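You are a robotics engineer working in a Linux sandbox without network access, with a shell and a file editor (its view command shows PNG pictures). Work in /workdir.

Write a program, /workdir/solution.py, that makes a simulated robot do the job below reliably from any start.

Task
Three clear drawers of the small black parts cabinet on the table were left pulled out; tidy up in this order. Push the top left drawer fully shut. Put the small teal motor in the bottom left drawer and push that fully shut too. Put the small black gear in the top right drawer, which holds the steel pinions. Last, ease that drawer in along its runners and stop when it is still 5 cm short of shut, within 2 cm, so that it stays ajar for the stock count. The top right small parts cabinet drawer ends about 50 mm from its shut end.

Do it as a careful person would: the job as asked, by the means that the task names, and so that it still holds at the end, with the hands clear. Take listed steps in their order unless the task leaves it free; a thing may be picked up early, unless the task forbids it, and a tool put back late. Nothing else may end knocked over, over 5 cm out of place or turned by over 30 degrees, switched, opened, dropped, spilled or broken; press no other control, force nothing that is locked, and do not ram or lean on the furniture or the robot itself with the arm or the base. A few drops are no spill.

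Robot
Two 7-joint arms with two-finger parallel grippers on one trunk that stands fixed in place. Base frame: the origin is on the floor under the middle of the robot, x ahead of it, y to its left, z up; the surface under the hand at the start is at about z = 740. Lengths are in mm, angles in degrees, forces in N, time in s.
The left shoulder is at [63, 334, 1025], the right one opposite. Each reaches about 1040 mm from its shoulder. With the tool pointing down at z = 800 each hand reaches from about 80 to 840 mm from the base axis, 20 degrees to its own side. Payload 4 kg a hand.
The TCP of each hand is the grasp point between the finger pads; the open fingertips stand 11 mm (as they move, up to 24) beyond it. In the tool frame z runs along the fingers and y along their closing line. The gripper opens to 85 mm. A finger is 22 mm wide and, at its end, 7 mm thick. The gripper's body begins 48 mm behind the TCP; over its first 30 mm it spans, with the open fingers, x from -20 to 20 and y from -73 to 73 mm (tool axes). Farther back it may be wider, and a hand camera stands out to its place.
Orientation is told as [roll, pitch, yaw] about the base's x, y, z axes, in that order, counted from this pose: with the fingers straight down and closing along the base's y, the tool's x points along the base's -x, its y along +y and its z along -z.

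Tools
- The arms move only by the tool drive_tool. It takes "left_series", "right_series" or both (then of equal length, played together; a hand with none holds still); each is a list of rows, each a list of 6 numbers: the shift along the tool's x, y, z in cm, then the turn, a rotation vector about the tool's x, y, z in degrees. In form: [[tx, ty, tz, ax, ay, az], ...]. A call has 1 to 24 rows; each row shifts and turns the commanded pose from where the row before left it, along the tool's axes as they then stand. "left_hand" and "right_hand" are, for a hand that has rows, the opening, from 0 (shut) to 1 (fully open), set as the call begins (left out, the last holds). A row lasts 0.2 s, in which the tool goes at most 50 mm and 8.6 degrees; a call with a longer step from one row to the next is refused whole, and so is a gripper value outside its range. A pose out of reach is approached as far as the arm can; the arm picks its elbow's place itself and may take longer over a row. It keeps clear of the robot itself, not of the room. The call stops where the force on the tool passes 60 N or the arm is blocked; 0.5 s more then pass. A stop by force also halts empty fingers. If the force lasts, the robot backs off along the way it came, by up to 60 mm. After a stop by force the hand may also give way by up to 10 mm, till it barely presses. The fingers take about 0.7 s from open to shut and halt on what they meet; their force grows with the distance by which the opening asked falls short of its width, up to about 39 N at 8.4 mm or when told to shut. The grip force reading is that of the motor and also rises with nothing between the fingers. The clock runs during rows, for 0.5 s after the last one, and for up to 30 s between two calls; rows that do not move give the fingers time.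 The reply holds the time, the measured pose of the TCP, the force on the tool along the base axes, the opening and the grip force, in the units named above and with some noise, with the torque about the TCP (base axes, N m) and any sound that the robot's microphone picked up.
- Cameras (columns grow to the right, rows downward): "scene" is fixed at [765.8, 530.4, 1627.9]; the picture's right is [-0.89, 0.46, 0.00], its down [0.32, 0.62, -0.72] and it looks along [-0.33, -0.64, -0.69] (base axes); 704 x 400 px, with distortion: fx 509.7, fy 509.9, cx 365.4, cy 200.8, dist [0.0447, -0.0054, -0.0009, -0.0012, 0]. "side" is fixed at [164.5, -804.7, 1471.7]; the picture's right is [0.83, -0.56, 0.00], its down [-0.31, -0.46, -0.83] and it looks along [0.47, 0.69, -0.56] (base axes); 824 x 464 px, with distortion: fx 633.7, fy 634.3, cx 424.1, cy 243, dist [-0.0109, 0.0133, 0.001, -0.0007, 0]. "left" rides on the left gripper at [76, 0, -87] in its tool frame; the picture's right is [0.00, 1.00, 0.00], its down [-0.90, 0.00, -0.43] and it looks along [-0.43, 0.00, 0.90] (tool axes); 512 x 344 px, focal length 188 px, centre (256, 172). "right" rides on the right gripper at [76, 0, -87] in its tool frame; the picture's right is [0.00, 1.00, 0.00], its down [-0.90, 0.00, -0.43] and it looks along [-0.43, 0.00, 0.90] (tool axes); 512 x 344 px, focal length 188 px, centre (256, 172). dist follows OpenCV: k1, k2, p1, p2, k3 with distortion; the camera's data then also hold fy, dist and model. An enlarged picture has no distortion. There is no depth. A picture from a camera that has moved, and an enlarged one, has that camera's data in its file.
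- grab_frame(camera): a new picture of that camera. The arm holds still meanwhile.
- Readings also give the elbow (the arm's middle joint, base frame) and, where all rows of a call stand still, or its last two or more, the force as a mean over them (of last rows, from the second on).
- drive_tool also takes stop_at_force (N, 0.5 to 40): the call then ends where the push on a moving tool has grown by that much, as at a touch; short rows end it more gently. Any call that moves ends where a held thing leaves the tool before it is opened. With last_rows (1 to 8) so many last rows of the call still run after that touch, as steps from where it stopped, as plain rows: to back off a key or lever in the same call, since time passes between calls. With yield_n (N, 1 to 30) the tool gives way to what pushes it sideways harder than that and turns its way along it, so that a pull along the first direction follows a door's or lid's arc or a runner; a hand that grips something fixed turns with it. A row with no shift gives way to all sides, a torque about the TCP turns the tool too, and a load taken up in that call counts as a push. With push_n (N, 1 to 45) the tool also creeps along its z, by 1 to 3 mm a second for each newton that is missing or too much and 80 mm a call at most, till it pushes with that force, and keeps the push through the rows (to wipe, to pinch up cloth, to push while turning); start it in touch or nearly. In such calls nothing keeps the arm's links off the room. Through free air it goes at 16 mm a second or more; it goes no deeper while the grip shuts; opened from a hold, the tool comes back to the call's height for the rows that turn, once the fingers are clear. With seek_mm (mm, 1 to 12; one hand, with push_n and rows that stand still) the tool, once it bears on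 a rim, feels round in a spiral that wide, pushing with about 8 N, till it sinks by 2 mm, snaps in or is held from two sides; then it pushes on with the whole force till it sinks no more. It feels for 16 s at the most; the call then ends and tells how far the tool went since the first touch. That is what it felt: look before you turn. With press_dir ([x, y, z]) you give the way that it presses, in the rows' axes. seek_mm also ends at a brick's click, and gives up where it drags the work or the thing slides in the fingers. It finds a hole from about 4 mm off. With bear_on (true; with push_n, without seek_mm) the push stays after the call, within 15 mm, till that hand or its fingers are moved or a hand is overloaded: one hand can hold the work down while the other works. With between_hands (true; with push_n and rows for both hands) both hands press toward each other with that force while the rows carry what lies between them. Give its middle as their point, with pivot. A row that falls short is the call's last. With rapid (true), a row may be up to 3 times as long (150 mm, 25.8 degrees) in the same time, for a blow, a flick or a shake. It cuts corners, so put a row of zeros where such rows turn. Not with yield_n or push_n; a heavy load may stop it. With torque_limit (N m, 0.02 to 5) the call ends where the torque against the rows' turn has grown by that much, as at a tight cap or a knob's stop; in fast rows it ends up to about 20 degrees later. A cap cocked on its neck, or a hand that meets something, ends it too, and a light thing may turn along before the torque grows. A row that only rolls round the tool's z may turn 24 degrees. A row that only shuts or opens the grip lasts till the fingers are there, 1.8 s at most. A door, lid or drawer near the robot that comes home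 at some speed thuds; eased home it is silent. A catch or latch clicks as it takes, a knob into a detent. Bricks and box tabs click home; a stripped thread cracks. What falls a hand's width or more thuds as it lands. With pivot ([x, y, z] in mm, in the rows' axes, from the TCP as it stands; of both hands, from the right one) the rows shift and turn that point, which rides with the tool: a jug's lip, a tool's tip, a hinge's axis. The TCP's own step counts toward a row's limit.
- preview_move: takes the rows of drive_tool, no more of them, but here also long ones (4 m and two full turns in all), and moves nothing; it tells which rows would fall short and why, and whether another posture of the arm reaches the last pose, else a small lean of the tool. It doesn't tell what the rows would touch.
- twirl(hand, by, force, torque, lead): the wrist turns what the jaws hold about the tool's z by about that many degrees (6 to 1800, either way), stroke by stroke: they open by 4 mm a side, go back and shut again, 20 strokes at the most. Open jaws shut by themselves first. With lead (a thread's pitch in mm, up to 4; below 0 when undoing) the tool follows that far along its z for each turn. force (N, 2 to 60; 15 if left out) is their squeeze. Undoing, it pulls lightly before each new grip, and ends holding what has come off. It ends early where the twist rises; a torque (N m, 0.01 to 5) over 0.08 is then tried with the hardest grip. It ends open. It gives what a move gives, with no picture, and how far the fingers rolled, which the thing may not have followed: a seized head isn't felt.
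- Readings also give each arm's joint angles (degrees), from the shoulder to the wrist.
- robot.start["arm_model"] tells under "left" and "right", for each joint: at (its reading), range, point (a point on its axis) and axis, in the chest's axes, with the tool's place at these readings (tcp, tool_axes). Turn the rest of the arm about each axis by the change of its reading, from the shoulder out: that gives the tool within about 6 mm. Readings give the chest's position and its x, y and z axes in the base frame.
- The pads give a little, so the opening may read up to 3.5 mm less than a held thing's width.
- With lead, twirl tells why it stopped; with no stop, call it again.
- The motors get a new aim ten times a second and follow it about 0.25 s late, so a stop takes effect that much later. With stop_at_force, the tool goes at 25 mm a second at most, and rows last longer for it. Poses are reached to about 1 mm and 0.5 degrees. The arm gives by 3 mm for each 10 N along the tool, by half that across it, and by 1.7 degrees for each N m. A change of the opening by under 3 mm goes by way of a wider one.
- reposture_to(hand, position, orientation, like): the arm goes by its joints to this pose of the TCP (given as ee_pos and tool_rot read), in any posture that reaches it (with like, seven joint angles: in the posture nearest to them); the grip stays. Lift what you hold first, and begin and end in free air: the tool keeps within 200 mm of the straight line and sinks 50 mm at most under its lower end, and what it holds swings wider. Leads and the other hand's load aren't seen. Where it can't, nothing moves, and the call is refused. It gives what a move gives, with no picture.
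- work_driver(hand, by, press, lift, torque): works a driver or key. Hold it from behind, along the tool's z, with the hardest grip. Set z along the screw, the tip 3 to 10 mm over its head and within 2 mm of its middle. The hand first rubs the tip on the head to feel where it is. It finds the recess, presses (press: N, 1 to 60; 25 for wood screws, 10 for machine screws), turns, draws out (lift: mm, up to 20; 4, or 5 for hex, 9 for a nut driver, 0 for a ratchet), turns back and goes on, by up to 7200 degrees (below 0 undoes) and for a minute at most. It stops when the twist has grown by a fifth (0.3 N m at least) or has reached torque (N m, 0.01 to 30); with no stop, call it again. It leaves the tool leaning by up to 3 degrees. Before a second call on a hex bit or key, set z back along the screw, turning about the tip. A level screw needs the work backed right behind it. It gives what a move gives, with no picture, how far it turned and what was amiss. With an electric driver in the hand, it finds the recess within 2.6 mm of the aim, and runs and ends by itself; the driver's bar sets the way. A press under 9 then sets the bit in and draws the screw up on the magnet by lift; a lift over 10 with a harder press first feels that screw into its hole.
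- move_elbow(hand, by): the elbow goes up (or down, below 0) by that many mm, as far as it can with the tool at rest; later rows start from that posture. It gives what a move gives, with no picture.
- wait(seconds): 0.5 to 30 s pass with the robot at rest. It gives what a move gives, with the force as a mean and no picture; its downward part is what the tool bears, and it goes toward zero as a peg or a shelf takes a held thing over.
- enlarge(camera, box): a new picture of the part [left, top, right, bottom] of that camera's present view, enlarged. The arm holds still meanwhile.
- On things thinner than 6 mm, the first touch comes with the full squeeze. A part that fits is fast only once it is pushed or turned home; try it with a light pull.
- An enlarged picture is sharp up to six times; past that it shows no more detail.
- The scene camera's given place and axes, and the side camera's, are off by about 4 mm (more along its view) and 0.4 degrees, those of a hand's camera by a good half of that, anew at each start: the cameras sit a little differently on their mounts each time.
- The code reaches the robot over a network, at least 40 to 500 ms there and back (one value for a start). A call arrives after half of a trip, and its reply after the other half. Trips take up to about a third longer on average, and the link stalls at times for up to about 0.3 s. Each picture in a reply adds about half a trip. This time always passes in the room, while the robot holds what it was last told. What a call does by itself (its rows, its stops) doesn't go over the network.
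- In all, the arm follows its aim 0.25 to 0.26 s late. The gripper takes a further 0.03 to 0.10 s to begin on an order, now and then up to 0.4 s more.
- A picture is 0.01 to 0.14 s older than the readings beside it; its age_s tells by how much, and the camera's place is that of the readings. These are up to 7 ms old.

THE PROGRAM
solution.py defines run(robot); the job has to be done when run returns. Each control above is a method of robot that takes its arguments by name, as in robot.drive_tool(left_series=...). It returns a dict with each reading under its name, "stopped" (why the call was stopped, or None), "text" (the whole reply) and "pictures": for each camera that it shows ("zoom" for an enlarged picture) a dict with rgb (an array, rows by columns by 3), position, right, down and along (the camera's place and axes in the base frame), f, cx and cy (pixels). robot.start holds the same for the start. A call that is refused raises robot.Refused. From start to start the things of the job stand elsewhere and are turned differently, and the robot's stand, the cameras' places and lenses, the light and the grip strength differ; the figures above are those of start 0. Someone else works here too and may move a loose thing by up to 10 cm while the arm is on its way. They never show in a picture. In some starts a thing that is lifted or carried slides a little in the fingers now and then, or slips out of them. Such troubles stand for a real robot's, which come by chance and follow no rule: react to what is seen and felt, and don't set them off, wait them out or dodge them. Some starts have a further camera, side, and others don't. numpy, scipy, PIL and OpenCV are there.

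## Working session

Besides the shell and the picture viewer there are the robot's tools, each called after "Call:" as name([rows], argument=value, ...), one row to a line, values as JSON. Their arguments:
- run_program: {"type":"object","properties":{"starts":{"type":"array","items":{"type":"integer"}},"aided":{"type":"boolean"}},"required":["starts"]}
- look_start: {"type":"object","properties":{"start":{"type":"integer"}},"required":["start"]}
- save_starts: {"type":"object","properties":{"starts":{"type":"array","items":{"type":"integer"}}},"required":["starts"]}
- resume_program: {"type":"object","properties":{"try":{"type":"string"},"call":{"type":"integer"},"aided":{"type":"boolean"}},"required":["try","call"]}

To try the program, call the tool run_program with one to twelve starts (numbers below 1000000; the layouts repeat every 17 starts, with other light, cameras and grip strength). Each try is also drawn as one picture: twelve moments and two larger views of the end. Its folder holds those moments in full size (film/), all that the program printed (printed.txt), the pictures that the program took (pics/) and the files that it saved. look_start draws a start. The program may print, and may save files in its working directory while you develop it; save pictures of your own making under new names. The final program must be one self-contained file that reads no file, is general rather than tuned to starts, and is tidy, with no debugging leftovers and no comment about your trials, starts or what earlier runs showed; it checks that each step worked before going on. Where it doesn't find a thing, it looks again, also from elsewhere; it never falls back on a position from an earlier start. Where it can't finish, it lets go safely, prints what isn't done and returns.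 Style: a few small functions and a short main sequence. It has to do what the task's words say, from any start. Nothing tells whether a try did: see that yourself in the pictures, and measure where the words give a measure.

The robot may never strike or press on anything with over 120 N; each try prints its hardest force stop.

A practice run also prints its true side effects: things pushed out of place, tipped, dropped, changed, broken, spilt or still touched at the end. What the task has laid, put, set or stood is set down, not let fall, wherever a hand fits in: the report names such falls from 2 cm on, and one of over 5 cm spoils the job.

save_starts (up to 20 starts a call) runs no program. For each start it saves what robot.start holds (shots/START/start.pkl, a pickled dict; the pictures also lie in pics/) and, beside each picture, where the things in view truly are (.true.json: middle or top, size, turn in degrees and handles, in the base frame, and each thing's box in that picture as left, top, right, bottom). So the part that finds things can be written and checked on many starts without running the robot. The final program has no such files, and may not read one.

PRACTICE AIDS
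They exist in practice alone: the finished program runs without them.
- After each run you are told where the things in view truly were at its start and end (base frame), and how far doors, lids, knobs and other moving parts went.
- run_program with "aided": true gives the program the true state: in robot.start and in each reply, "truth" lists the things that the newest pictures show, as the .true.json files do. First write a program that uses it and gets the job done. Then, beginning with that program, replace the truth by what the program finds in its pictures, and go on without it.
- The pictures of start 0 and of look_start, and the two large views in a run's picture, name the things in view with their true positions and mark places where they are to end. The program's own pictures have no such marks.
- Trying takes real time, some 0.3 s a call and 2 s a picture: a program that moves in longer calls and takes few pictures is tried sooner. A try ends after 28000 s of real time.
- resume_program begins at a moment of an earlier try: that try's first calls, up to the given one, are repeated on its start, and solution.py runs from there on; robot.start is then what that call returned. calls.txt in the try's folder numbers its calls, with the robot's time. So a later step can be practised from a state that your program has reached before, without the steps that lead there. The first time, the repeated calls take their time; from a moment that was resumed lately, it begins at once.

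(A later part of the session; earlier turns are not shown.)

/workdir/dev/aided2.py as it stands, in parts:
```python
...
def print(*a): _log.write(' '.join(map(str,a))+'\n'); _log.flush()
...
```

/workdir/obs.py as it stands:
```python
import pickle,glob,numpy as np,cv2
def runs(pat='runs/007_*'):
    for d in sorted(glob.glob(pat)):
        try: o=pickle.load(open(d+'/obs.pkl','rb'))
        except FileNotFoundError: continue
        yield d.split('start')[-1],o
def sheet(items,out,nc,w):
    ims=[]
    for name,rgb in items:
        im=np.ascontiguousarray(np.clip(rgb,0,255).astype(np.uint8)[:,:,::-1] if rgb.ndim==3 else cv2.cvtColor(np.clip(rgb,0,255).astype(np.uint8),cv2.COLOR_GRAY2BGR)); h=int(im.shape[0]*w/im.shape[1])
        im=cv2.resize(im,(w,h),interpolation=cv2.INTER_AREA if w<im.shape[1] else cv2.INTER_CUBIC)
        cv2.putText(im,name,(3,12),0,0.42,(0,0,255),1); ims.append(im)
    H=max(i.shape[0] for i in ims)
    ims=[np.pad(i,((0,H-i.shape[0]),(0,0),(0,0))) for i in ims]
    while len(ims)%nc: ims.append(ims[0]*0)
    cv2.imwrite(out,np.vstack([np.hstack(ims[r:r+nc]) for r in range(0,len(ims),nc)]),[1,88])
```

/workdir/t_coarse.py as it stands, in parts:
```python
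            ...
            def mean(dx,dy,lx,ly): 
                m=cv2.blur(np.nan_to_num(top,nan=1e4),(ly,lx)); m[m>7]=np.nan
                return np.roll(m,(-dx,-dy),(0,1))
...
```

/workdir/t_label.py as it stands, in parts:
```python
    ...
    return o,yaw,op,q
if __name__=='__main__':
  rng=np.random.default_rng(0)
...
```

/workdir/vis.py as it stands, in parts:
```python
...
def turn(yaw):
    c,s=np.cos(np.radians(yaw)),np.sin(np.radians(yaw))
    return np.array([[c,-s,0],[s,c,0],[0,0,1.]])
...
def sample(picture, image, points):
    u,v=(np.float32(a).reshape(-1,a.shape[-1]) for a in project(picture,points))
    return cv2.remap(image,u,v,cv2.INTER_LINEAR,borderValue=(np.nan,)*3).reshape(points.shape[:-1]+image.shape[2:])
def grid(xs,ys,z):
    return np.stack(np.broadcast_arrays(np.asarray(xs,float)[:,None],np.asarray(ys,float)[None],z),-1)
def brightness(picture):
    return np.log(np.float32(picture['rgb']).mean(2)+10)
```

View /workdir/v/a.jpg

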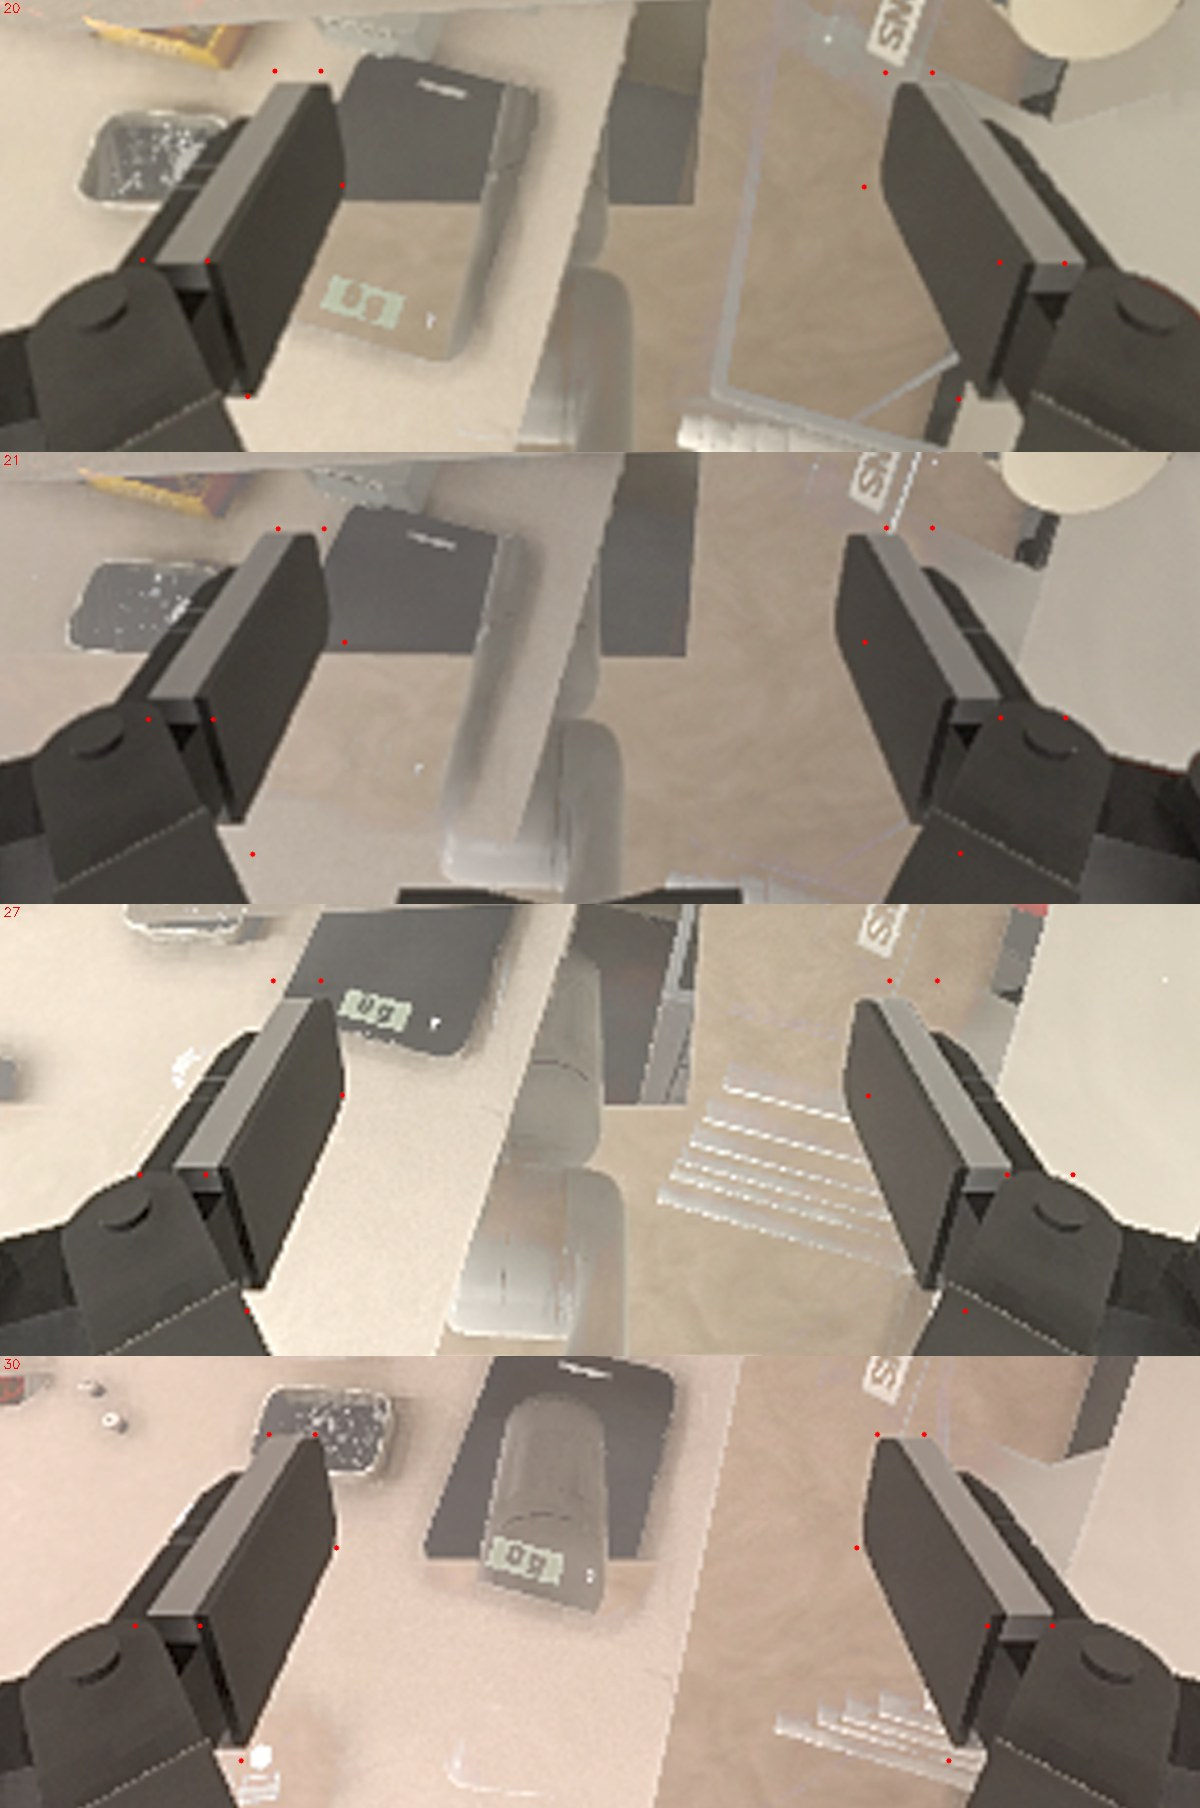

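```bash
cd /workdir; cat > t_cal.py <<'E'
from obs import *; from vis import *
import time,itertools
def search(score,start,spans,n=8,rounds=2):
    best,spans=np.array(start,float),np.array(spans,float)
    for _ in range(rounds):
        tries=best+np.array(list(itertools.product(np.linspace(-1,1,2*n+1),repeat=len(best))))*spans
        values=score(tries); best=tries[values.argmax()]; spans=spans*1.5/n
    return best,values.max()
def pad_edges(band=.7):
    t=np.linspace(0,1,8)[:,None]
    def edge(a,b,bright,dark):
        line=np.array(a)+t*(np.array(b)-np.array(a)); return line+band*np.array(bright),line+band*np.array(dark)
    E=[edge((11,42.5,-24),(11,42.5,7),(0,1,0),(-1,0,0)),
       edge((11,43.5,-26),(11,48.5,-26),(0,0,1),(-1,0,0)),
       edge((11,49.5,-24),(11,49.5,-4),(0,-1,0),(0,1,0)),
       edge((-11,42.5,-22),(-11,42.5,5),(-1.5,0,0),(1.5,0,0)),
       edge((-6,42.5,11),(6,42.5,11),(0,-1,0),(0,1,0))]
    E=np.array(E); return np.concatenate([E,E*[1,-1,1]]).transpose(1,0,2,3)
def calibrate(pic,pose,img=None):
    tip,R=pose; img=np.float32(pic['rgb']).mean(2) if img is None else img
    pts=(pad_edges()@R.T+tip-23*R[:,2]).reshape(-1,3)
    def score(shifts):
        v=sample(pic,img,pts-(shifts@R.T)[:,None]).reshape(len(shifts),2,10,8).mean(-1)
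        return np.clip(v[:,0]-v[:,1],-15,25).mean(-1)+.1*(v[:,0]-v[:,1]).mean(-1)
    return search(score,[0,0,0],[9,9,9],n=9)
if __name__=='__main__':
  for s,o in runs():
    for h in ('left','right'):
      out=[]
      for tag in ('park','survey','close'):
        for b in [b for b in o['obs'] if b['cam']==h and b['tag']==tag][:1]:
            t=time.time(); sh,q=calibrate(b['pic'],b['pose']); tip,R=b['pose']
            out.append(f"{tag} {sh.round(1)} q{q:.0f} given{(R.T@(b['pic']['position']-tip+23*R[:,2])-[76,0,-87]).round(1)}")
      print(s,h,*out)
E
python t_cal.py
```

```text
19 left park [-0.2 -1.  -0.7] q24 given[-0.8  0.5  0.6] survey [ 0.  -1.   0.2] q27 given[-1.1  0.6 -0.3]
19 right park [ 0.2 -0.3  0.3] q24 given[-0.1 -0.4 -0.6] survey [-0.3 -0.3 -0.5] q24 given[ 0.1 -0.7  0.5] close [ 0.7 -1.2 -0.3] q28 given[-0.4  1.  -0.2]
20 left park [-1.3  0.8 -1. ] q23 given[ 0.2 -0.5  0.6] survey [-1.   1.  -0.8] q27 given[-0.4 -0.6  0.6]
20 right park [-1.3 -1.8  1.2] q23 given[-1.  -0.1 -0.4] survey [-2.5 -1.2  1.3] q20 given[-0.2 -0.4 -0.2] close [-2.  -1.5  1.8] q27 given[-0.8 -0.4 -0.9]
21 left park [ 0.8  1.  -1.5] q23 given[-0.4  0.5  0.5] survey [ 1.2  1.2 -1. ] q27 given[-0.6  0.4  0.2]
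21 right park [ 1.7  3.7 -5. ] q23 given[-0.2 -0.6 -0.6] survey [ 0.3  2.5 -4.5] q19 given[-0.1 -0.2  0.1] close [ 1.7  2.7 -5.3] q26 given[-0.1  0.8 -0.2]
23 left park [-1.7 -0.7  3.2] q21 given[-1.1  0.2  0.1] survey [-1.7 -1.   4. ] q26 given[-1.3  0.4 -0.6]
23 right park [-3.7  2.7  5.2] q24 given[ 0.1  0.  -0.4] survey [-3.7  2.5  4.5] q24 given[-0.1  0.4  0.3] close [-2.8  2.7  4.8] q27 given[-0.7  0.1  0.1]
24 left park [-1.8 -2.5 -2.5] q24 given[0.3 0.7 0.8] survey [-1.  -2.5 -2.3] q30 given[-0.7  0.7  0.8]
24 right park [-0.5 -0.5 -1. ] q25 given[-0.3 -0.9 -0.5] survey [-1.3 -0.5 -0.2] q29 given[ 0.3 -0.9 -1.2] close [-0.7 -1.2 -0.2] q29 given[-0.   0.  -0.4]
27 left park [-0.8  0.   2. ] q22 given[0.3 0.3 0.7] survey [-0.5  0.2  2.2] q27 given[-0.   0.1  0.8]
27 right park [ 5.5  1.7 -6.7] q23 given[-0.8 -0.5  0.8] survey [ 5.2  2.3 -6.8] q27 given[-0.5 -0.9  0.2] close [ 5.8  0.8 -6.5] q27 given[-0.6  0.3  0. ]
30 left park [0.2 0.  3. ] q24 given[-0.7 -0.9  0.4] survey [ 0.2 -0.7  3.5] q28 given[-0.8 -0.1 -0.2]
30 right park [-0.5 -0.3 -0.8] q24 given[ 0.3  0.9 -0.3] survey [ 0.  -0.3 -0.5] q28 given[-0.7  0.6 -1. ] close [ 0.5  0.5 -2.3] q27 given[-1.  -0.1  1. ]
31 left park [ 1.   0.  -0.7] q22 given[0.5 0.2 0.6] survey [ 2.8  0.3 -2.8] q26 given[-0.4  0.3  1.6] close [ 2.2  1.  -2.2] q26 given[-0.2 -0.5  1.5]
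31 right park [-2.7 -2.2  3. ] q24 given[-0.6 -0.8 -0.6] survey [-3.3 -2.3  3.2] q25 given[-0.3 -0.5 -0.4]
32 left park [-2.2 -2.7  2.7] q24 given[0.3 0.6 0.6] survey [-1.8 -2.2  2.5] q28 given[-0.3  0.3  1. ]
32 right park [-2.8  3.5  8.7] q24 given[-0.4 -0.6 -0.3] survey [-3.2  3.8  8. ] q26 given[-0.2 -0.7 -0.2] close [-3.   3.2  7.8] q26 given[-0.2  0.2 -0.3]
33 left park [ 0.   2.7 -1.8] q23 given[-1.4 -0.8  0.6] survey [-0.2  1.7 -0.7] q28 given[-1.4  0.1 -0.5]
33 right park [ 0.2 -1.  -0.3] q24 given[ 0.2  0.2 -0.7] survey [ 0.2 -1.3 -0.5] q28 given[-0.1  0.5 -0.3] close [ 1.  -1.2 -0.3] q27 given[-0.7  0.5 -0.2]
```

```bash
cd /workdir; cat > cal2.py <<'E'
from t_cal import *
MOUNT=dict(position=np.array([76,0,-87.]),right=np.array([0,1.,0]),down=np.array([-.9,0,-.43])/np.hypot(.9,.43),along=np.array([-.43,0,.9])/np.hypot(.9,.43))
def mount_shift(pic):
    img=np.float32(pic['rgb']).mean(2); pts=pad_edges().reshape(-1,3); cam={**pic,**MOUNT}
    def score(shifts):
        v=sample(cam,img,pts-shifts[:,None]).reshape(len(shifts),2,10,8).mean(-1)
        return np.clip(v[:,0]-v[:,1],-15,25).mean(-1)+.1*(v[:,0]-v[:,1]).mean(-1)
    sh,q=search(score,[0,0,0],[12,12,12],n=12)
    return np.array([MOUNT[k]@sh for k in('right','down','along')])
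def cruns(pat='runs/007_*'):
    for s,o in runs(pat):
        sh={b['cam']:mount_shift(b['pic']) for b in o['obs'] if b['tag']=='survey' and b['cam'] in('left','right')}
        for b in o['obs']:
            if b['cam'] in sh:
                if not b['tag'].startswith('z'): off=sh[b['cam']]@np.array([b['pic'][k] for k in('right','down','along')])
                b['pic']['position']=np.array(b['pic']['position'])+off
        yield s,o
E
python - <<'E'
from cal2 import *; import t_label as L
A=[]
rng=np.random.default_rng(0)
for s,o in cruns():
    c,yaw=o['cab']
    for b in o['obs']:
        if b['cam'] in('left','right') and b['tag'][0]!='z': A.append(b['pose'][1].T@b['pic']['along'])
        if b['tag']=='close' and 0: print(b['pic']['along'])
        if b['tag']=='zclose':
            r=L.fit(b['pic'],c+[*rng.uniform(-12,12,2),0],yaw+rng.uniform(-5,5))
            tr=[b['truth'][d+' small parts cabinet drawer']['now'] for d in L.JOB]
            print(s,b['cam'],(r[0]-c)[:2].round(1),round(r[1]-yaw,1),[float(r[2][d]) for d in L.JOB],np.round(tr),r[3])
print(np.mean(A,0), b['pic']['cx'],b['pic']['cy'],b['pic']['f'],b['pic']['along'],o['obs'][-2]['pic']['along'])
E
```

```text
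19 right [-10.9   1.1] 0.9 [65.5, 97.0, 98.5] [ 80. 110. 110.] [0.45, 0.16, 0.35, 0.05, 0.01, -0.04]
19 right [1.4 0. ] 0.1 [-1.0, 110.0, 110.5] [ -0. 110. 110.] [0.44, 0.2, 0.39, 0.31, 0.44, -0.16]Traceback (most recent call last):
  File "<stdin>", line 7, in <module>
IndexError: string index out of range
```

```bash
cd /workdir; cat > t_label2.py <<'E'
from cal2 import *; import sys
LABELS={'top left':(57,215),'bottom left':(57,60),'top right':(-57,215),'a':(-57,60),'b':(57,137.5),'c':(-57,137.5)}
JOB=list(LABELS)[:3]
def outline(grow):
    w,h=30.75+grow,7+grow
    along,across=np.linspace(-27,27,8),np.linspace(-4,4,8)
    return np.array([[(0,y,s*h) for y in along] for s in (1,-1)]+[[(0,s*w,z) for z in across] for s in (1,-1)])
def label_score(p,img,centres,yaw,band):
    inner,outer=(sample(p,img,(centres[...,None,:]+outline(g).reshape(-1,3)@turn(yaw).T).reshape(len(centres),-1,3)).reshape(*centres.shape[:-1],4,8) for g in (-band,band))
    c=np.nan_to_num(inner-outer).mean(-1)
    return (c.mean(-1)+c.min(-1))/2
K=3.5
def fit(p,o,yaw):
    k=int(K*p['f']/np.linalg.norm(o-p['position']))|1
    img=cv2.morphologyEx(brightness(p),cv2.MORPH_CLOSE,cv2.getStructuringElement(cv2.MORPH_ELLIPSE,(max(k,3),)*2))
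    for step,band in ((2,2.2),(.5,1)):
        best=None
        dy=step*np.arange(-12,13) if step>1 else step*np.arange(-5,6)
        dx=np.arange(-150,30,step)
        for a in yaw+step*np.arange(-4,5):
            S={d:label_score(p,img,grid(dx,dy+y,z)@turn(a).T+o,a,band) for d,(y,z) in LABELS.items()}
            shut=sum(np.maximum(S[d],0) for d in LABELS if d not in JOB); shut[dx<-12*step]=-9; shut[dx>12*step]=-9
            total=shut+sum(S[d].max(0) for d in JOB)
            i,j=np.unravel_index(total.argmax(),total.shape)
            if best is None or total[i,j]>best[0]:
                best=(total[i,j],o+turn(a)@[dx[i],dy[j],0],a,{d:dx[i]-dx[S[d][:,j].argmax()] for d in JOB},[round(float(S[d][:,j].max() if d in JOB else S[d][i,j]),2) for d in LABELS])
        _,o,yaw,op,q=best
    return o,yaw,op,q
if __name__=='__main__':
  rng=np.random.default_rng(0)
  for s,o in cruns():
    c,yaw=o['cab']; n=0
    for b in o['obs']:
        if b['tag'] in('zclose','zsurvey') and b['cam'] in('left','right'):
            n+=1
            if n in(4,5): continue
            r=fit(b['pic'],c+[*rng.uniform(-12,12,2),0],yaw+rng.uniform(-5,5))
            tr=[b['truth'][d+' small parts cabinet drawer']['now'] for d in JOB]
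            print(s,b['tag'][1:3],b['cam'][0],(r[0]-c)[:2].round(1),round(r[1]-yaw,1),np.round([r[2][d]-t for d,t in zip(JOB,tr)],1),r[3])
E
python t_label2.py
```

```text
19 su l [-2.1  1.5] -0.1 [-0.5 -1.  -0.5] [0.28, 0.13, 0.24, 0.04, 0.05, 0.02]
19 su r [1.9 1. ] 0.1 [-0.5 -0.5  0. ] [0.34, 0.18, 0.38, 0.05, 0.02, 0.12]
19 cl r [ 1.6 -0. ] -0.1 [-1.   0.   0.5] [0.47, 0.25, 0.36, 0.32, -0.03, -0.08]
19 cl r [1.8 0.2] 0.0 [-1.5  0.   0.9] [0.44, 0.47, 0.39, 0.42, 0.49, 0.05]
20 su l [23.   4.4] -0.7 [24.  23.5 22.5] [0.26, 0.1, 0.18, 0.02, 0.06, 0.01]
20 su r [-2.2  2.8] 0.4 [-1.5 -1.  -0.5] [0.27, 0.08, 0.27, 0.03, -0.04, 0.16]
20 cl r [ 1.2 -1.4] -0.2 [-1.   0.   0.5] [0.49, 0.24, 0.33, 0.29, -0.03, -0.24]
20 cl r [ 0.9 -1.5] -0.0 [-0.5  0.5  0.5] [0.48, 0.42, 0.48, 0.37, 0.5, 0.04]
21 su l [26.3 -1.7] -0.0 [24.5 24.5 24. ] [0.39, 0.17, 0.32, -0.04, 0.1, 0.0]
21 su r [-2.5  2.6] 0.0 [-1.5 -0.5 -1. ] [0.29, 0.11, 0.33, 0.09, 0.0, 0.14]
21 cl r [-0.5 -3.2] -0.1 [-0.5 -1.  -1. ] [0.51, 0.28, 0.46, 0.33, 0.03, -0.01]
21 cl r [-0.2 -3.4] -0.4 [ 0.5  0.  -0.1] [0.45, 0.49, 0.49, 0.46, 0.47, 0.05]
23 su l [ 1.7 -0.1] -0.2 [0.5 0.5 0.5] [0.38, 0.21, 0.39, 0.07, 0.06, 0.03]
23 su r [2.6 1.2] 0.2 [0.  0.  0.5] [0.31, 0.15, 0.31, 0.06, 0.02, 0.1]
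23 cl r [ 3.2 -0.9] -0.1 [0.  0.5 1. ] [0.43, 0.22, 0.34, 0.32, -0.05, -0.23]
23 cl r [ 3.9 -0.5] 0.2 [-1.5  0.   1.5] [0.42, 0.45, 0.3, 0.26, 0.42, 0.05]
24 su l [ 0.3 -4.7] -0.6 [1.5 1.  0.5] [0.26, 0.13, 0.23, 0.16, -0.05, 0.03]
24 su r [1.9 2.9] 0.1 [0.  0.  0.5] [0.32, 0.18, 0.34, 0.1, 0.02, 0.1]
24 cl r [ 0.1 -0.9] 0.0 [-2.5 -1.  -0.5] [0.49, 0.24, 0.38, 0.29, -0.03, -0.14]
24 cl r [ 0.7 -1.4] 0.0 [-1.   0.  -0.1] [0.42, 0.37, 0.45, 0.41, 0.44, 0.05]
27 su l [ 0.7 -1.2] -0.6 [1.5 0.5 1. ] [0.39, 0.26, 0.43, 0.22, -0.03, 0.03]
27 su r [2.5 5.2] 0.2 [-0.5  0.   0. ] [0.35, 0.23, 0.32, 0.09, 0.04, 0.11]
27 cl r [-1.6  0.2] 0.2 [-3.  -1.5 -1. ] [0.52, 0.21, 0.48, 0.37, -0.04, -0.05]
27 cl r [-0.5  0.1] -0.2 [-2.   0.5  0. ] [0.47, 0.51, 0.47, 0.49, 0.5, 0.07]
30 su l [-1.9  0.9] -0.5 [ 0.5  0.5 -0.5] [0.35, 0.16, 0.34, 0.08, 0.02, 0.01]
30 su r [-17.8   2.1] 0.5 [-18.  -17.5 -17. ] [0.38, 0.21, 0.4, 0.0, 0.04, 0.07]
30 cl r [-1.2 -1.6] 0.1 [-1.  -1.  -1.5] [0.51, 0.29, 0.48, 0.38, -0.04, -0.08]
30 cl r [-0.5 -1.8] -0.1 [-1.  -0.5 -0.5] [0.48, 0.61, 0.5, 0.49, 0.54, 0.05]
31 su l [-27.3  -0.2] -0.4 [-28.  -28.  -28.5] [0.4, 0.28, 0.41, 0.01, -0.01, 0.13]
31 su r [2.8 1.2] -0.2 [0. 0. 0.] [0.22, 0.1, 0.31, 0.25, 0.04, 0.09]
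31 cl l [ 3.1 -0.7] -0.4 [1.5 1.  1.5] [0.49, 0.32, 0.42, 0.41, -0.02, -0.05]
31 cl l [ 2.3 -0. ] 0.1 [ 0.  -0.5  0.5] [0.46, 0.59, 0.45, 0.47, 0.47, 0.08]
32 su l [ 4.5 -2.7] -0.1 [0.5 0.  0.5] [0.37, 0.21, 0.33, 0.07, 0.04, 0.03]
32 su r [-19.8   1.4] 0.3 [-20.5 -20.5 -19.5] [0.31, 0.15, 0.36, -0.0, 0.05, 0.11]
32 cl r [ 1.7 -0.3] -0.3 [-1.   0.5  0. ] [0.48, 0.26, 0.23, 0.34, -0.04, -0.05]
32 cl r [1.9 0.1] -0.2 [-1.5  0.5  0.1] [0.44, 0.52, 0.24, 0.36, 0.49, 0.04]
33 su l [-19.7  -5.3] -0.9 [-20.5 -20.5 -22. ] [0.24, 0.12, 0.2, 0.02, 0.0, 0.02]
33 su r [ 0.8 -0. ] 0.2 [0. 0. 0.] [0.3, 0.15, 0.33, 0.11, -0.22, 0.04]
33 cl r [ 1.7 -2.7] -0.2 [ 0.5  0.5 -0.5] [0.46, 0.27, 0.45, 0.3, -0.02, -0.21]
33 cl r [ 1.5 -2.4] 0.2 [ 0.5  0.  -1. ] [0.47, 0.47, 0.51, 0.39, 0.47, 0.04]
```

```bash
cd /workdir; python - <<'E'
from obs import *
it=[];it2=[]
for s,o in runs():
    row=[(s+b['cam'],b['pic']['rgb']) for b in o['obs'] if b['tag'].startswith('zpark')]
    sq=lambda im:im[:,(im.shape[1]-im.shape[0])//2:][:,:im.shape[0]]
    it+=[(n,sq(i)) for n,i in row]+[('',np.zeros((9,9,3)))]*(8-len(row))
    row=[(s+b['tag'][1:6],b['pic']['rgb']) for b in o['obs'] if b['tag'][:4] in('zdow','zhel','zaft','zpin')][-7:]
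    it2+=[(n,i) for n,i in row]
sheet(it,'v/a.jpg',8,150); sheet(it2,'v/b.jpg',7,228)
E
```

```text
(no output)
```

View /workdir/v/a.jpg

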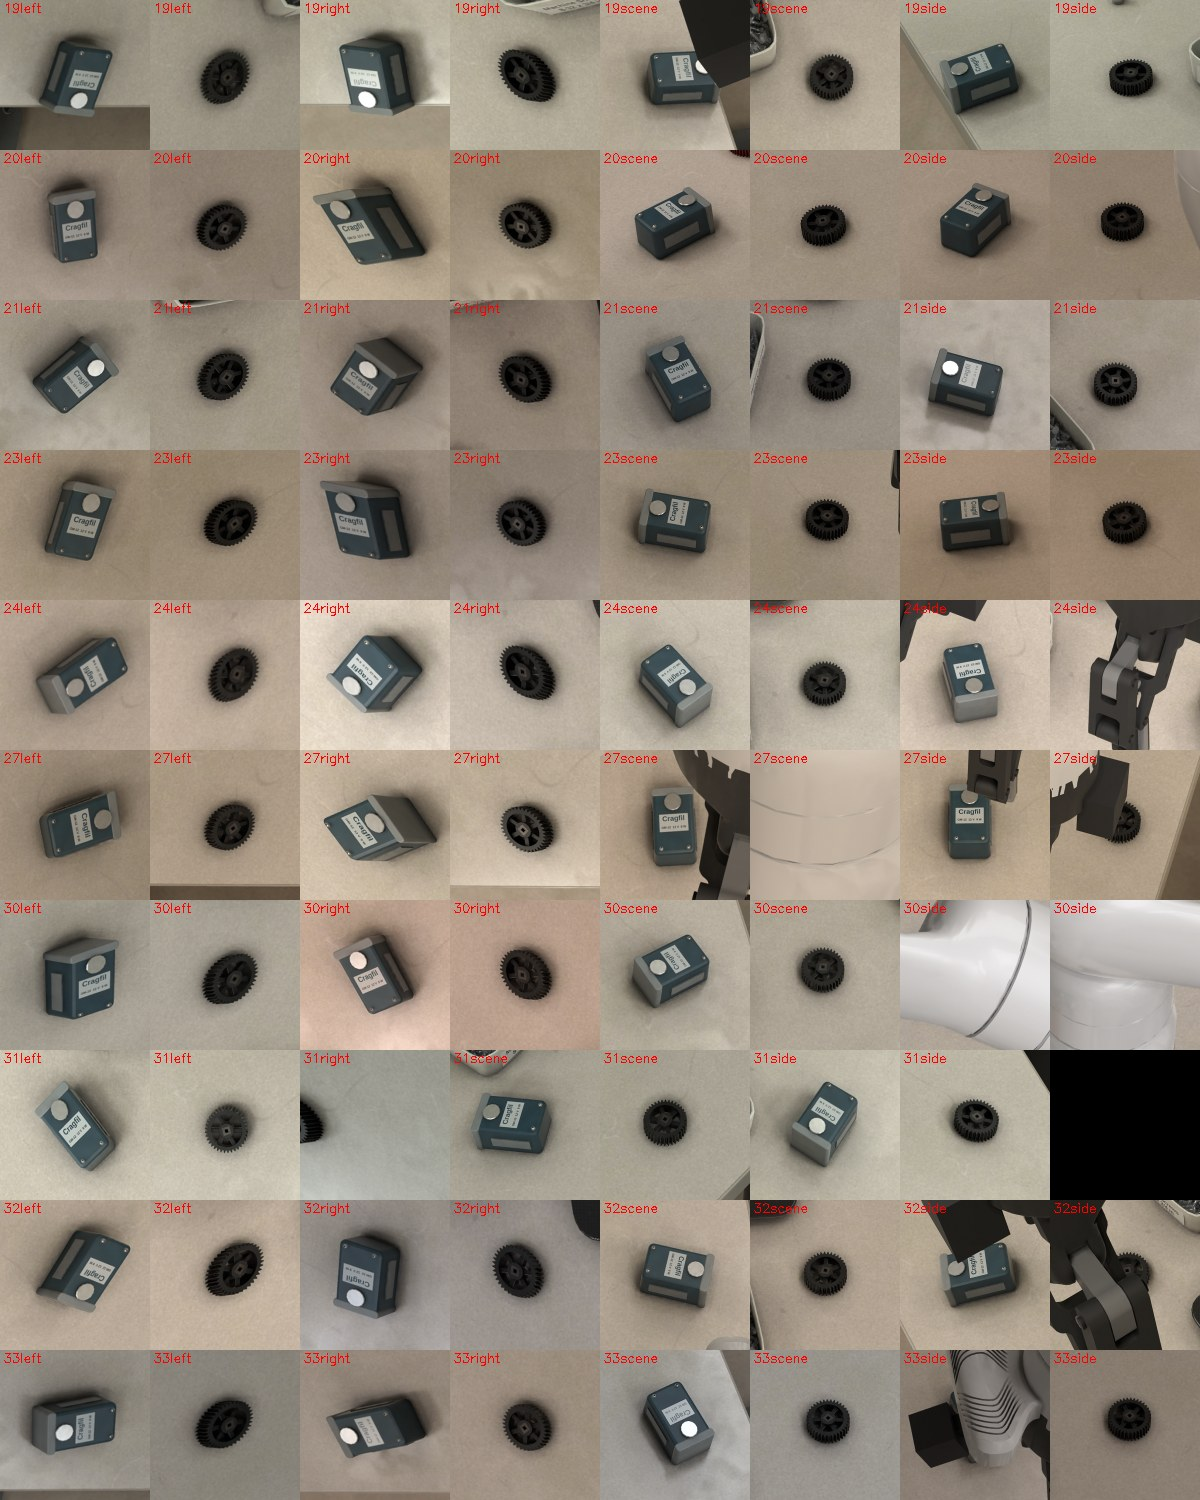

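View /workdir/v/b.jpg

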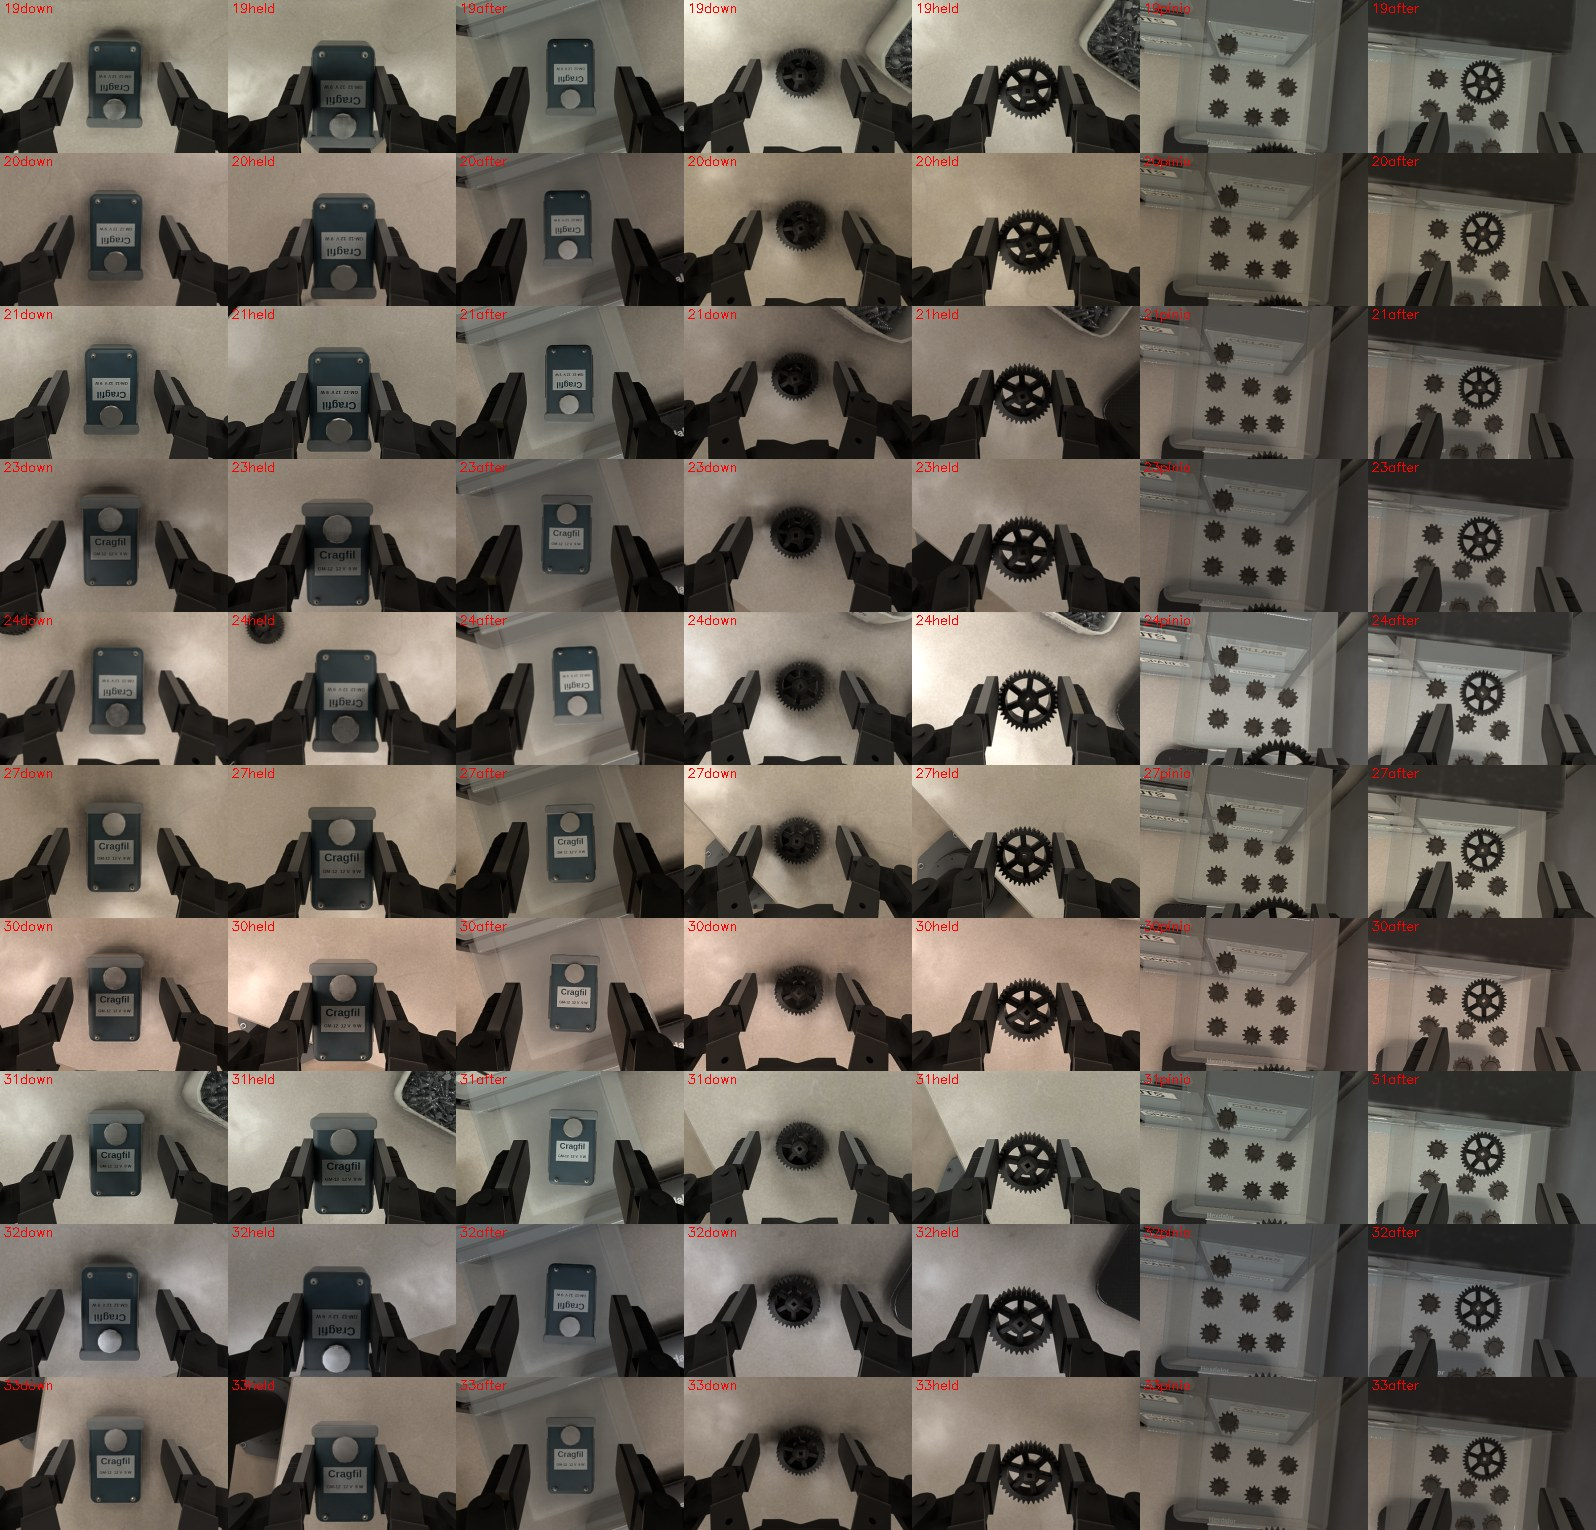

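```bash
cd /workdir; cat > t_thing.py <<'E'
from cal2 import *; import sys
def rim(kind):
    if kind=='gear':
        a=np.linspace(0,2*np.pi,32,endpoint=False); n=np.stack([np.cos(a),np.sin(a),0*a],-1)
        return 19*n,n,13
    t=np.linspace(-1,1,8)
    pts=[(31*s,14*u,0) for s in(1,-1) for u in t]+[(25*u,19*s,0) for s in(1,-1) for u in t]
    n=[(s,0,0) for s in(1,-1) for u in t]+[(0,s,0) for s in(1,-1) for u in t]
    return np.array(pts),np.array(n,float),33
def logc(p): return np.log(np.float32(p['rgb'])+10)
def fit_thing(p,kind,near,span=20):
    pts,n,h=rim(kind); L=logc(p); dist=np.linalg.norm(near-p['position'])
    L=cv2.GaussianBlur(L,(0,0),max(.7*p['f']/dist,.5))
    img=L.mean(2) if kind=='gear' else L[...,0]+(L[...,0]-L[...,2])*1.5
    def score(tries,band):
        R=np.array([turn(a) for a in tries[:,2]]); N=n@R.transpose(0,2,1); P=pts@R.transpose(0,2,1)+np.c_[tries[:,:2],np.full(len(tries),near[2])][:,None]
        P[...,2]+=h*(np.sum(N*(p['position']-P),-1)<0)
        c=np.nan_to_num(sample(p,img,P+band*N)-sample(p,img,P-band*N)).reshape(len(tries),4,8)
        c=np.clip(c,-.3,.9).mean(-1)
        return (c.mean(-1)+c.min(-1))/2
    def grid_search(best,axes,band):
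        tries=best+np.stack(np.meshgrid(*axes),-1).reshape(-1,3); v=np.concatenate([score(t,band) for t in np.array_split(tries,len(tries)//20000+1)]); return tries[v.argmax()],v.max()
    r=np.arange(-span,span+.1,2.5); f=np.arange(-3,3.1,.5)
    best,_=grid_search([*near[:2],0],(r,r,[0] if kind=='gear' else np.arange(-90,90,7.5)),3.5)
    best,q=grid_search(best,(f,f,[0] if kind=='gear' else 2*f),2)
    c=np.array([*best[:2],near[2]]); R=turn(best[2])
    ins=sample(p,L,(np.concatenate([pts*k for k in(.5,.7,.85)])+[0,0,h])@R.T+c)
    out=np.nanmedian(sample(p,L,(pts+n*25)@R.T+c),0)
    d=ins-out; d=d[np.argsort(d[:,0])[:48]].mean(0)
    return c,best[2],q,d
NAME={'motor':'spare motor','gear':'small spur gear'}
if __name__=='__main__':
  rng=np.random.default_rng(0); S={}
  for s,o in cruns():
    for b in o['obs']:
      for kind,name in NAME.items():
        if b['tag'].endswith(name) and b['tag'][0]=='z':
            T=b['truth'][name]; c=np.array([*T['centre'][:2],T['foot_top_z'][0]])
            r=fit_thing(b['pic'],kind,c+[*rng.uniform(-12,12,2),0])
            e=(r[0]-c)[:2]; ey=(r[1]-T['yaw'])%180-90 if kind=='motor' else 0
            S.setdefault((kind,b['tag'].split()[0],b['cam'] in('left','right')),[]).append([np.hypot(*e),abs(ey),r[2],r[3].mean(),r[3][1]-r[3][0],r[3][2]-r[3][1]])
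    print(s,[ (b['tag'][:3],(b['pose'][1].T@(np.array(b['truth'][n]['centre'])-b['pose'][0])).round().astype(int).tolist()) for n in NAME.values() for b in o['obs'] if b['tag'] in('held '+n,'low '+n)])
  np.set_printoptions(suppress=True,linewidth=200)
  for k,v in sorted(S.items()): print(k,len(v),'min',np.nanmin(v,0).round(2),'med',np.nanmedian(v,0).round(2),'max',np.nanmax(v,0).round(2))
E
python t_thing.py 2>&1 | grep -v Warn
```

```text
19 [('hel', [18, 49, 94]), ('hel', [-8, 0, -2]), ('low', [-8, 0, -2]), ('hel', [-8, 0, 0]), ('low', [-7, 0, 0])]
20 [('hel', [-7, 0, -1]), ('low', [-8, 0, -1]), ('hel', [-8, 0, -3]), ('low', [-7, 0, -2])]
21 [('hel', [-8, 0, -1]), ('low', [-9, 0, 3]), ('hel', [-9, 0, -2]), ('low', [-8, 0, -2])]
23 [('hel', [-9, -1, -1]), ('low', [-9, 0, -1]), ('hel', [-8, 0, -2]), ('low', [-9, 0, -1])]
24 [('hel', [-7, 0, -1]), ('low', [-8, 1, -2]), ('hel', [-8, 0, -1]), ('low', [-8, 0, -1])]
27 [('hel', [-50, 0, 67]), ('hel', [-8, 0, -1]), ('low', [-11, 0, 2]), ('hel', [-7, 0, -3]), ('low', [-10, 0, -1])]
30 [('hel', [-9, 0, -1]), ('low', [-10, 0, -1]), ('hel', [-10, 0, -3]), ('low', [-10, 0, -3])]
31 [('hel', [-9, 0, -1]), ('low', [-9, 1, -1]), ('hel', [-8, 0, -1]), ('low', [-9, 0, -1])]
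32 [('hel', [-8, 0, -1]), ('low', [-7, -1, -2]), ('hel', [-9, -1, -2]), ('low', [-9, 0, -2])]
33 [('hel', [-10, 0, 0]), ('low', [-11, 0, 3]), ('hel', [-11, 0, -4]), ('low', [-11, 0, -3])]
('gear', 'zafter', True) 10 min [ 0.29  0.    0.89 -1.07 -0.03 -0.02] med [ 0.67  0.    0.9  -1.01 -0.03 -0.02] max [ 1.54  0.    0.9  -0.96 -0.   -0.  ]
('gear', 'zdown', True) 10 min [ 0.3   0.    0.58 -2.   -0.01 -0.  ] med [ 1.36  0.    0.69 -1.87  0.01  0.01] max [ 3.05  0.    0.74 -1.74  0.04  0.05]
('gear', 'zheld', True) 10 min [ 0.31  0.    0.55 -1.89  0.01  0.01] med [ 0.84  0.    0.65 -1.75  0.02  0.03] max [ 2.55  0.    0.85 -1.67  0.04  0.04]
('gear', 'zhover', True) 10 min [ 0.26  0.    0.55 -1.8  -0.02 -0.01] med [ 1.89  0.    0.61 -1.65  0.    0.01] max [ 3.27  0.    0.68 -1.49  0.02  0.02]
('gear', 'zlook', True) 10 min [ 0.27  0.    0.59 -1.82 -0.02 -0.02] med [ 2.4   0.    0.64 -1.67  0.    0.  ] max [ 3.43  0.    0.75 -1.53  0.01  0.03]
('gear', 'zpark', False) 20 min [ 1.57  0.    0.01 -2.34 -0.01 -0.02] med [ 7.09  0.    0.87 -2.01  0.02  0.04] max [25.71  0.    0.9  -0.    0.05  0.1 ]
('gear', 'zpark', True) 20 min [ 0.4   0.    0.46 -2.39  0.    0.  ] med [ 2.31  0.    0.87 -2.14  0.02  0.03] max [10.69  0.    0.9  -1.5   0.05  0.09]
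('motor', 'zafter', True) 10 min [ 0.81  0.    0.4  -0.66  0.16  0.09] med [ 1.47  0.    0.46 -0.59  0.19  0.1 ] max [ 2.5   1.    0.5  -0.47  0.22  0.11]
('motor', 'zdown', True) 12 min [ 0.1   0.    0.21 -1.11  0.11  0.06] med [ 3.63  0.    0.46 -0.89  0.22  0.14] max [31.45 34.    0.74 -0.6   0.29  0.17]
('motor', 'zheld', True) 12 min [ 0.38  0.    0.15 -1.48  0.06  0.05] med [ 1.85  1.75  0.41 -1.28  0.2   0.12] max [ 5.23 56.    0.72 -0.55  0.29  0.16]
('motor', 'zhover', True) 12 min [ 1.64  0.    0.39 -0.88  0.2   0.12] med [ 2.53  0.5   0.45 -0.81  0.21  0.13] max [ 6.2   1.5   0.57 -0.73  0.28  0.17]
('motor', 'zlook', True) 12 min [ 1.78  0.5   0.32 -0.77  0.16  0.09] med [ 2.9   1.5   0.45 -0.71  0.18  0.11] max [ 6.73  5.    0.56 -0.65  0.2   0.12]
('motor', 'zpark', False) 20 min [ 1.65  0.    0.08 -1.58 -0.   -0.  ] med [ 5.62  1.5   0.57 -0.83  0.25  0.14] max [26.77 75.5   0.68  0.    0.32  0.16]
('motor', 'zpark', True) 19 min [ 0.23  0.    0.41 -0.83  0.15  0.1 ] med [ 2.48  0.5   0.58 -0.75  0.21  0.13] max [ 5.18  2.    0.77 -0.64  0.27  0.15]
```

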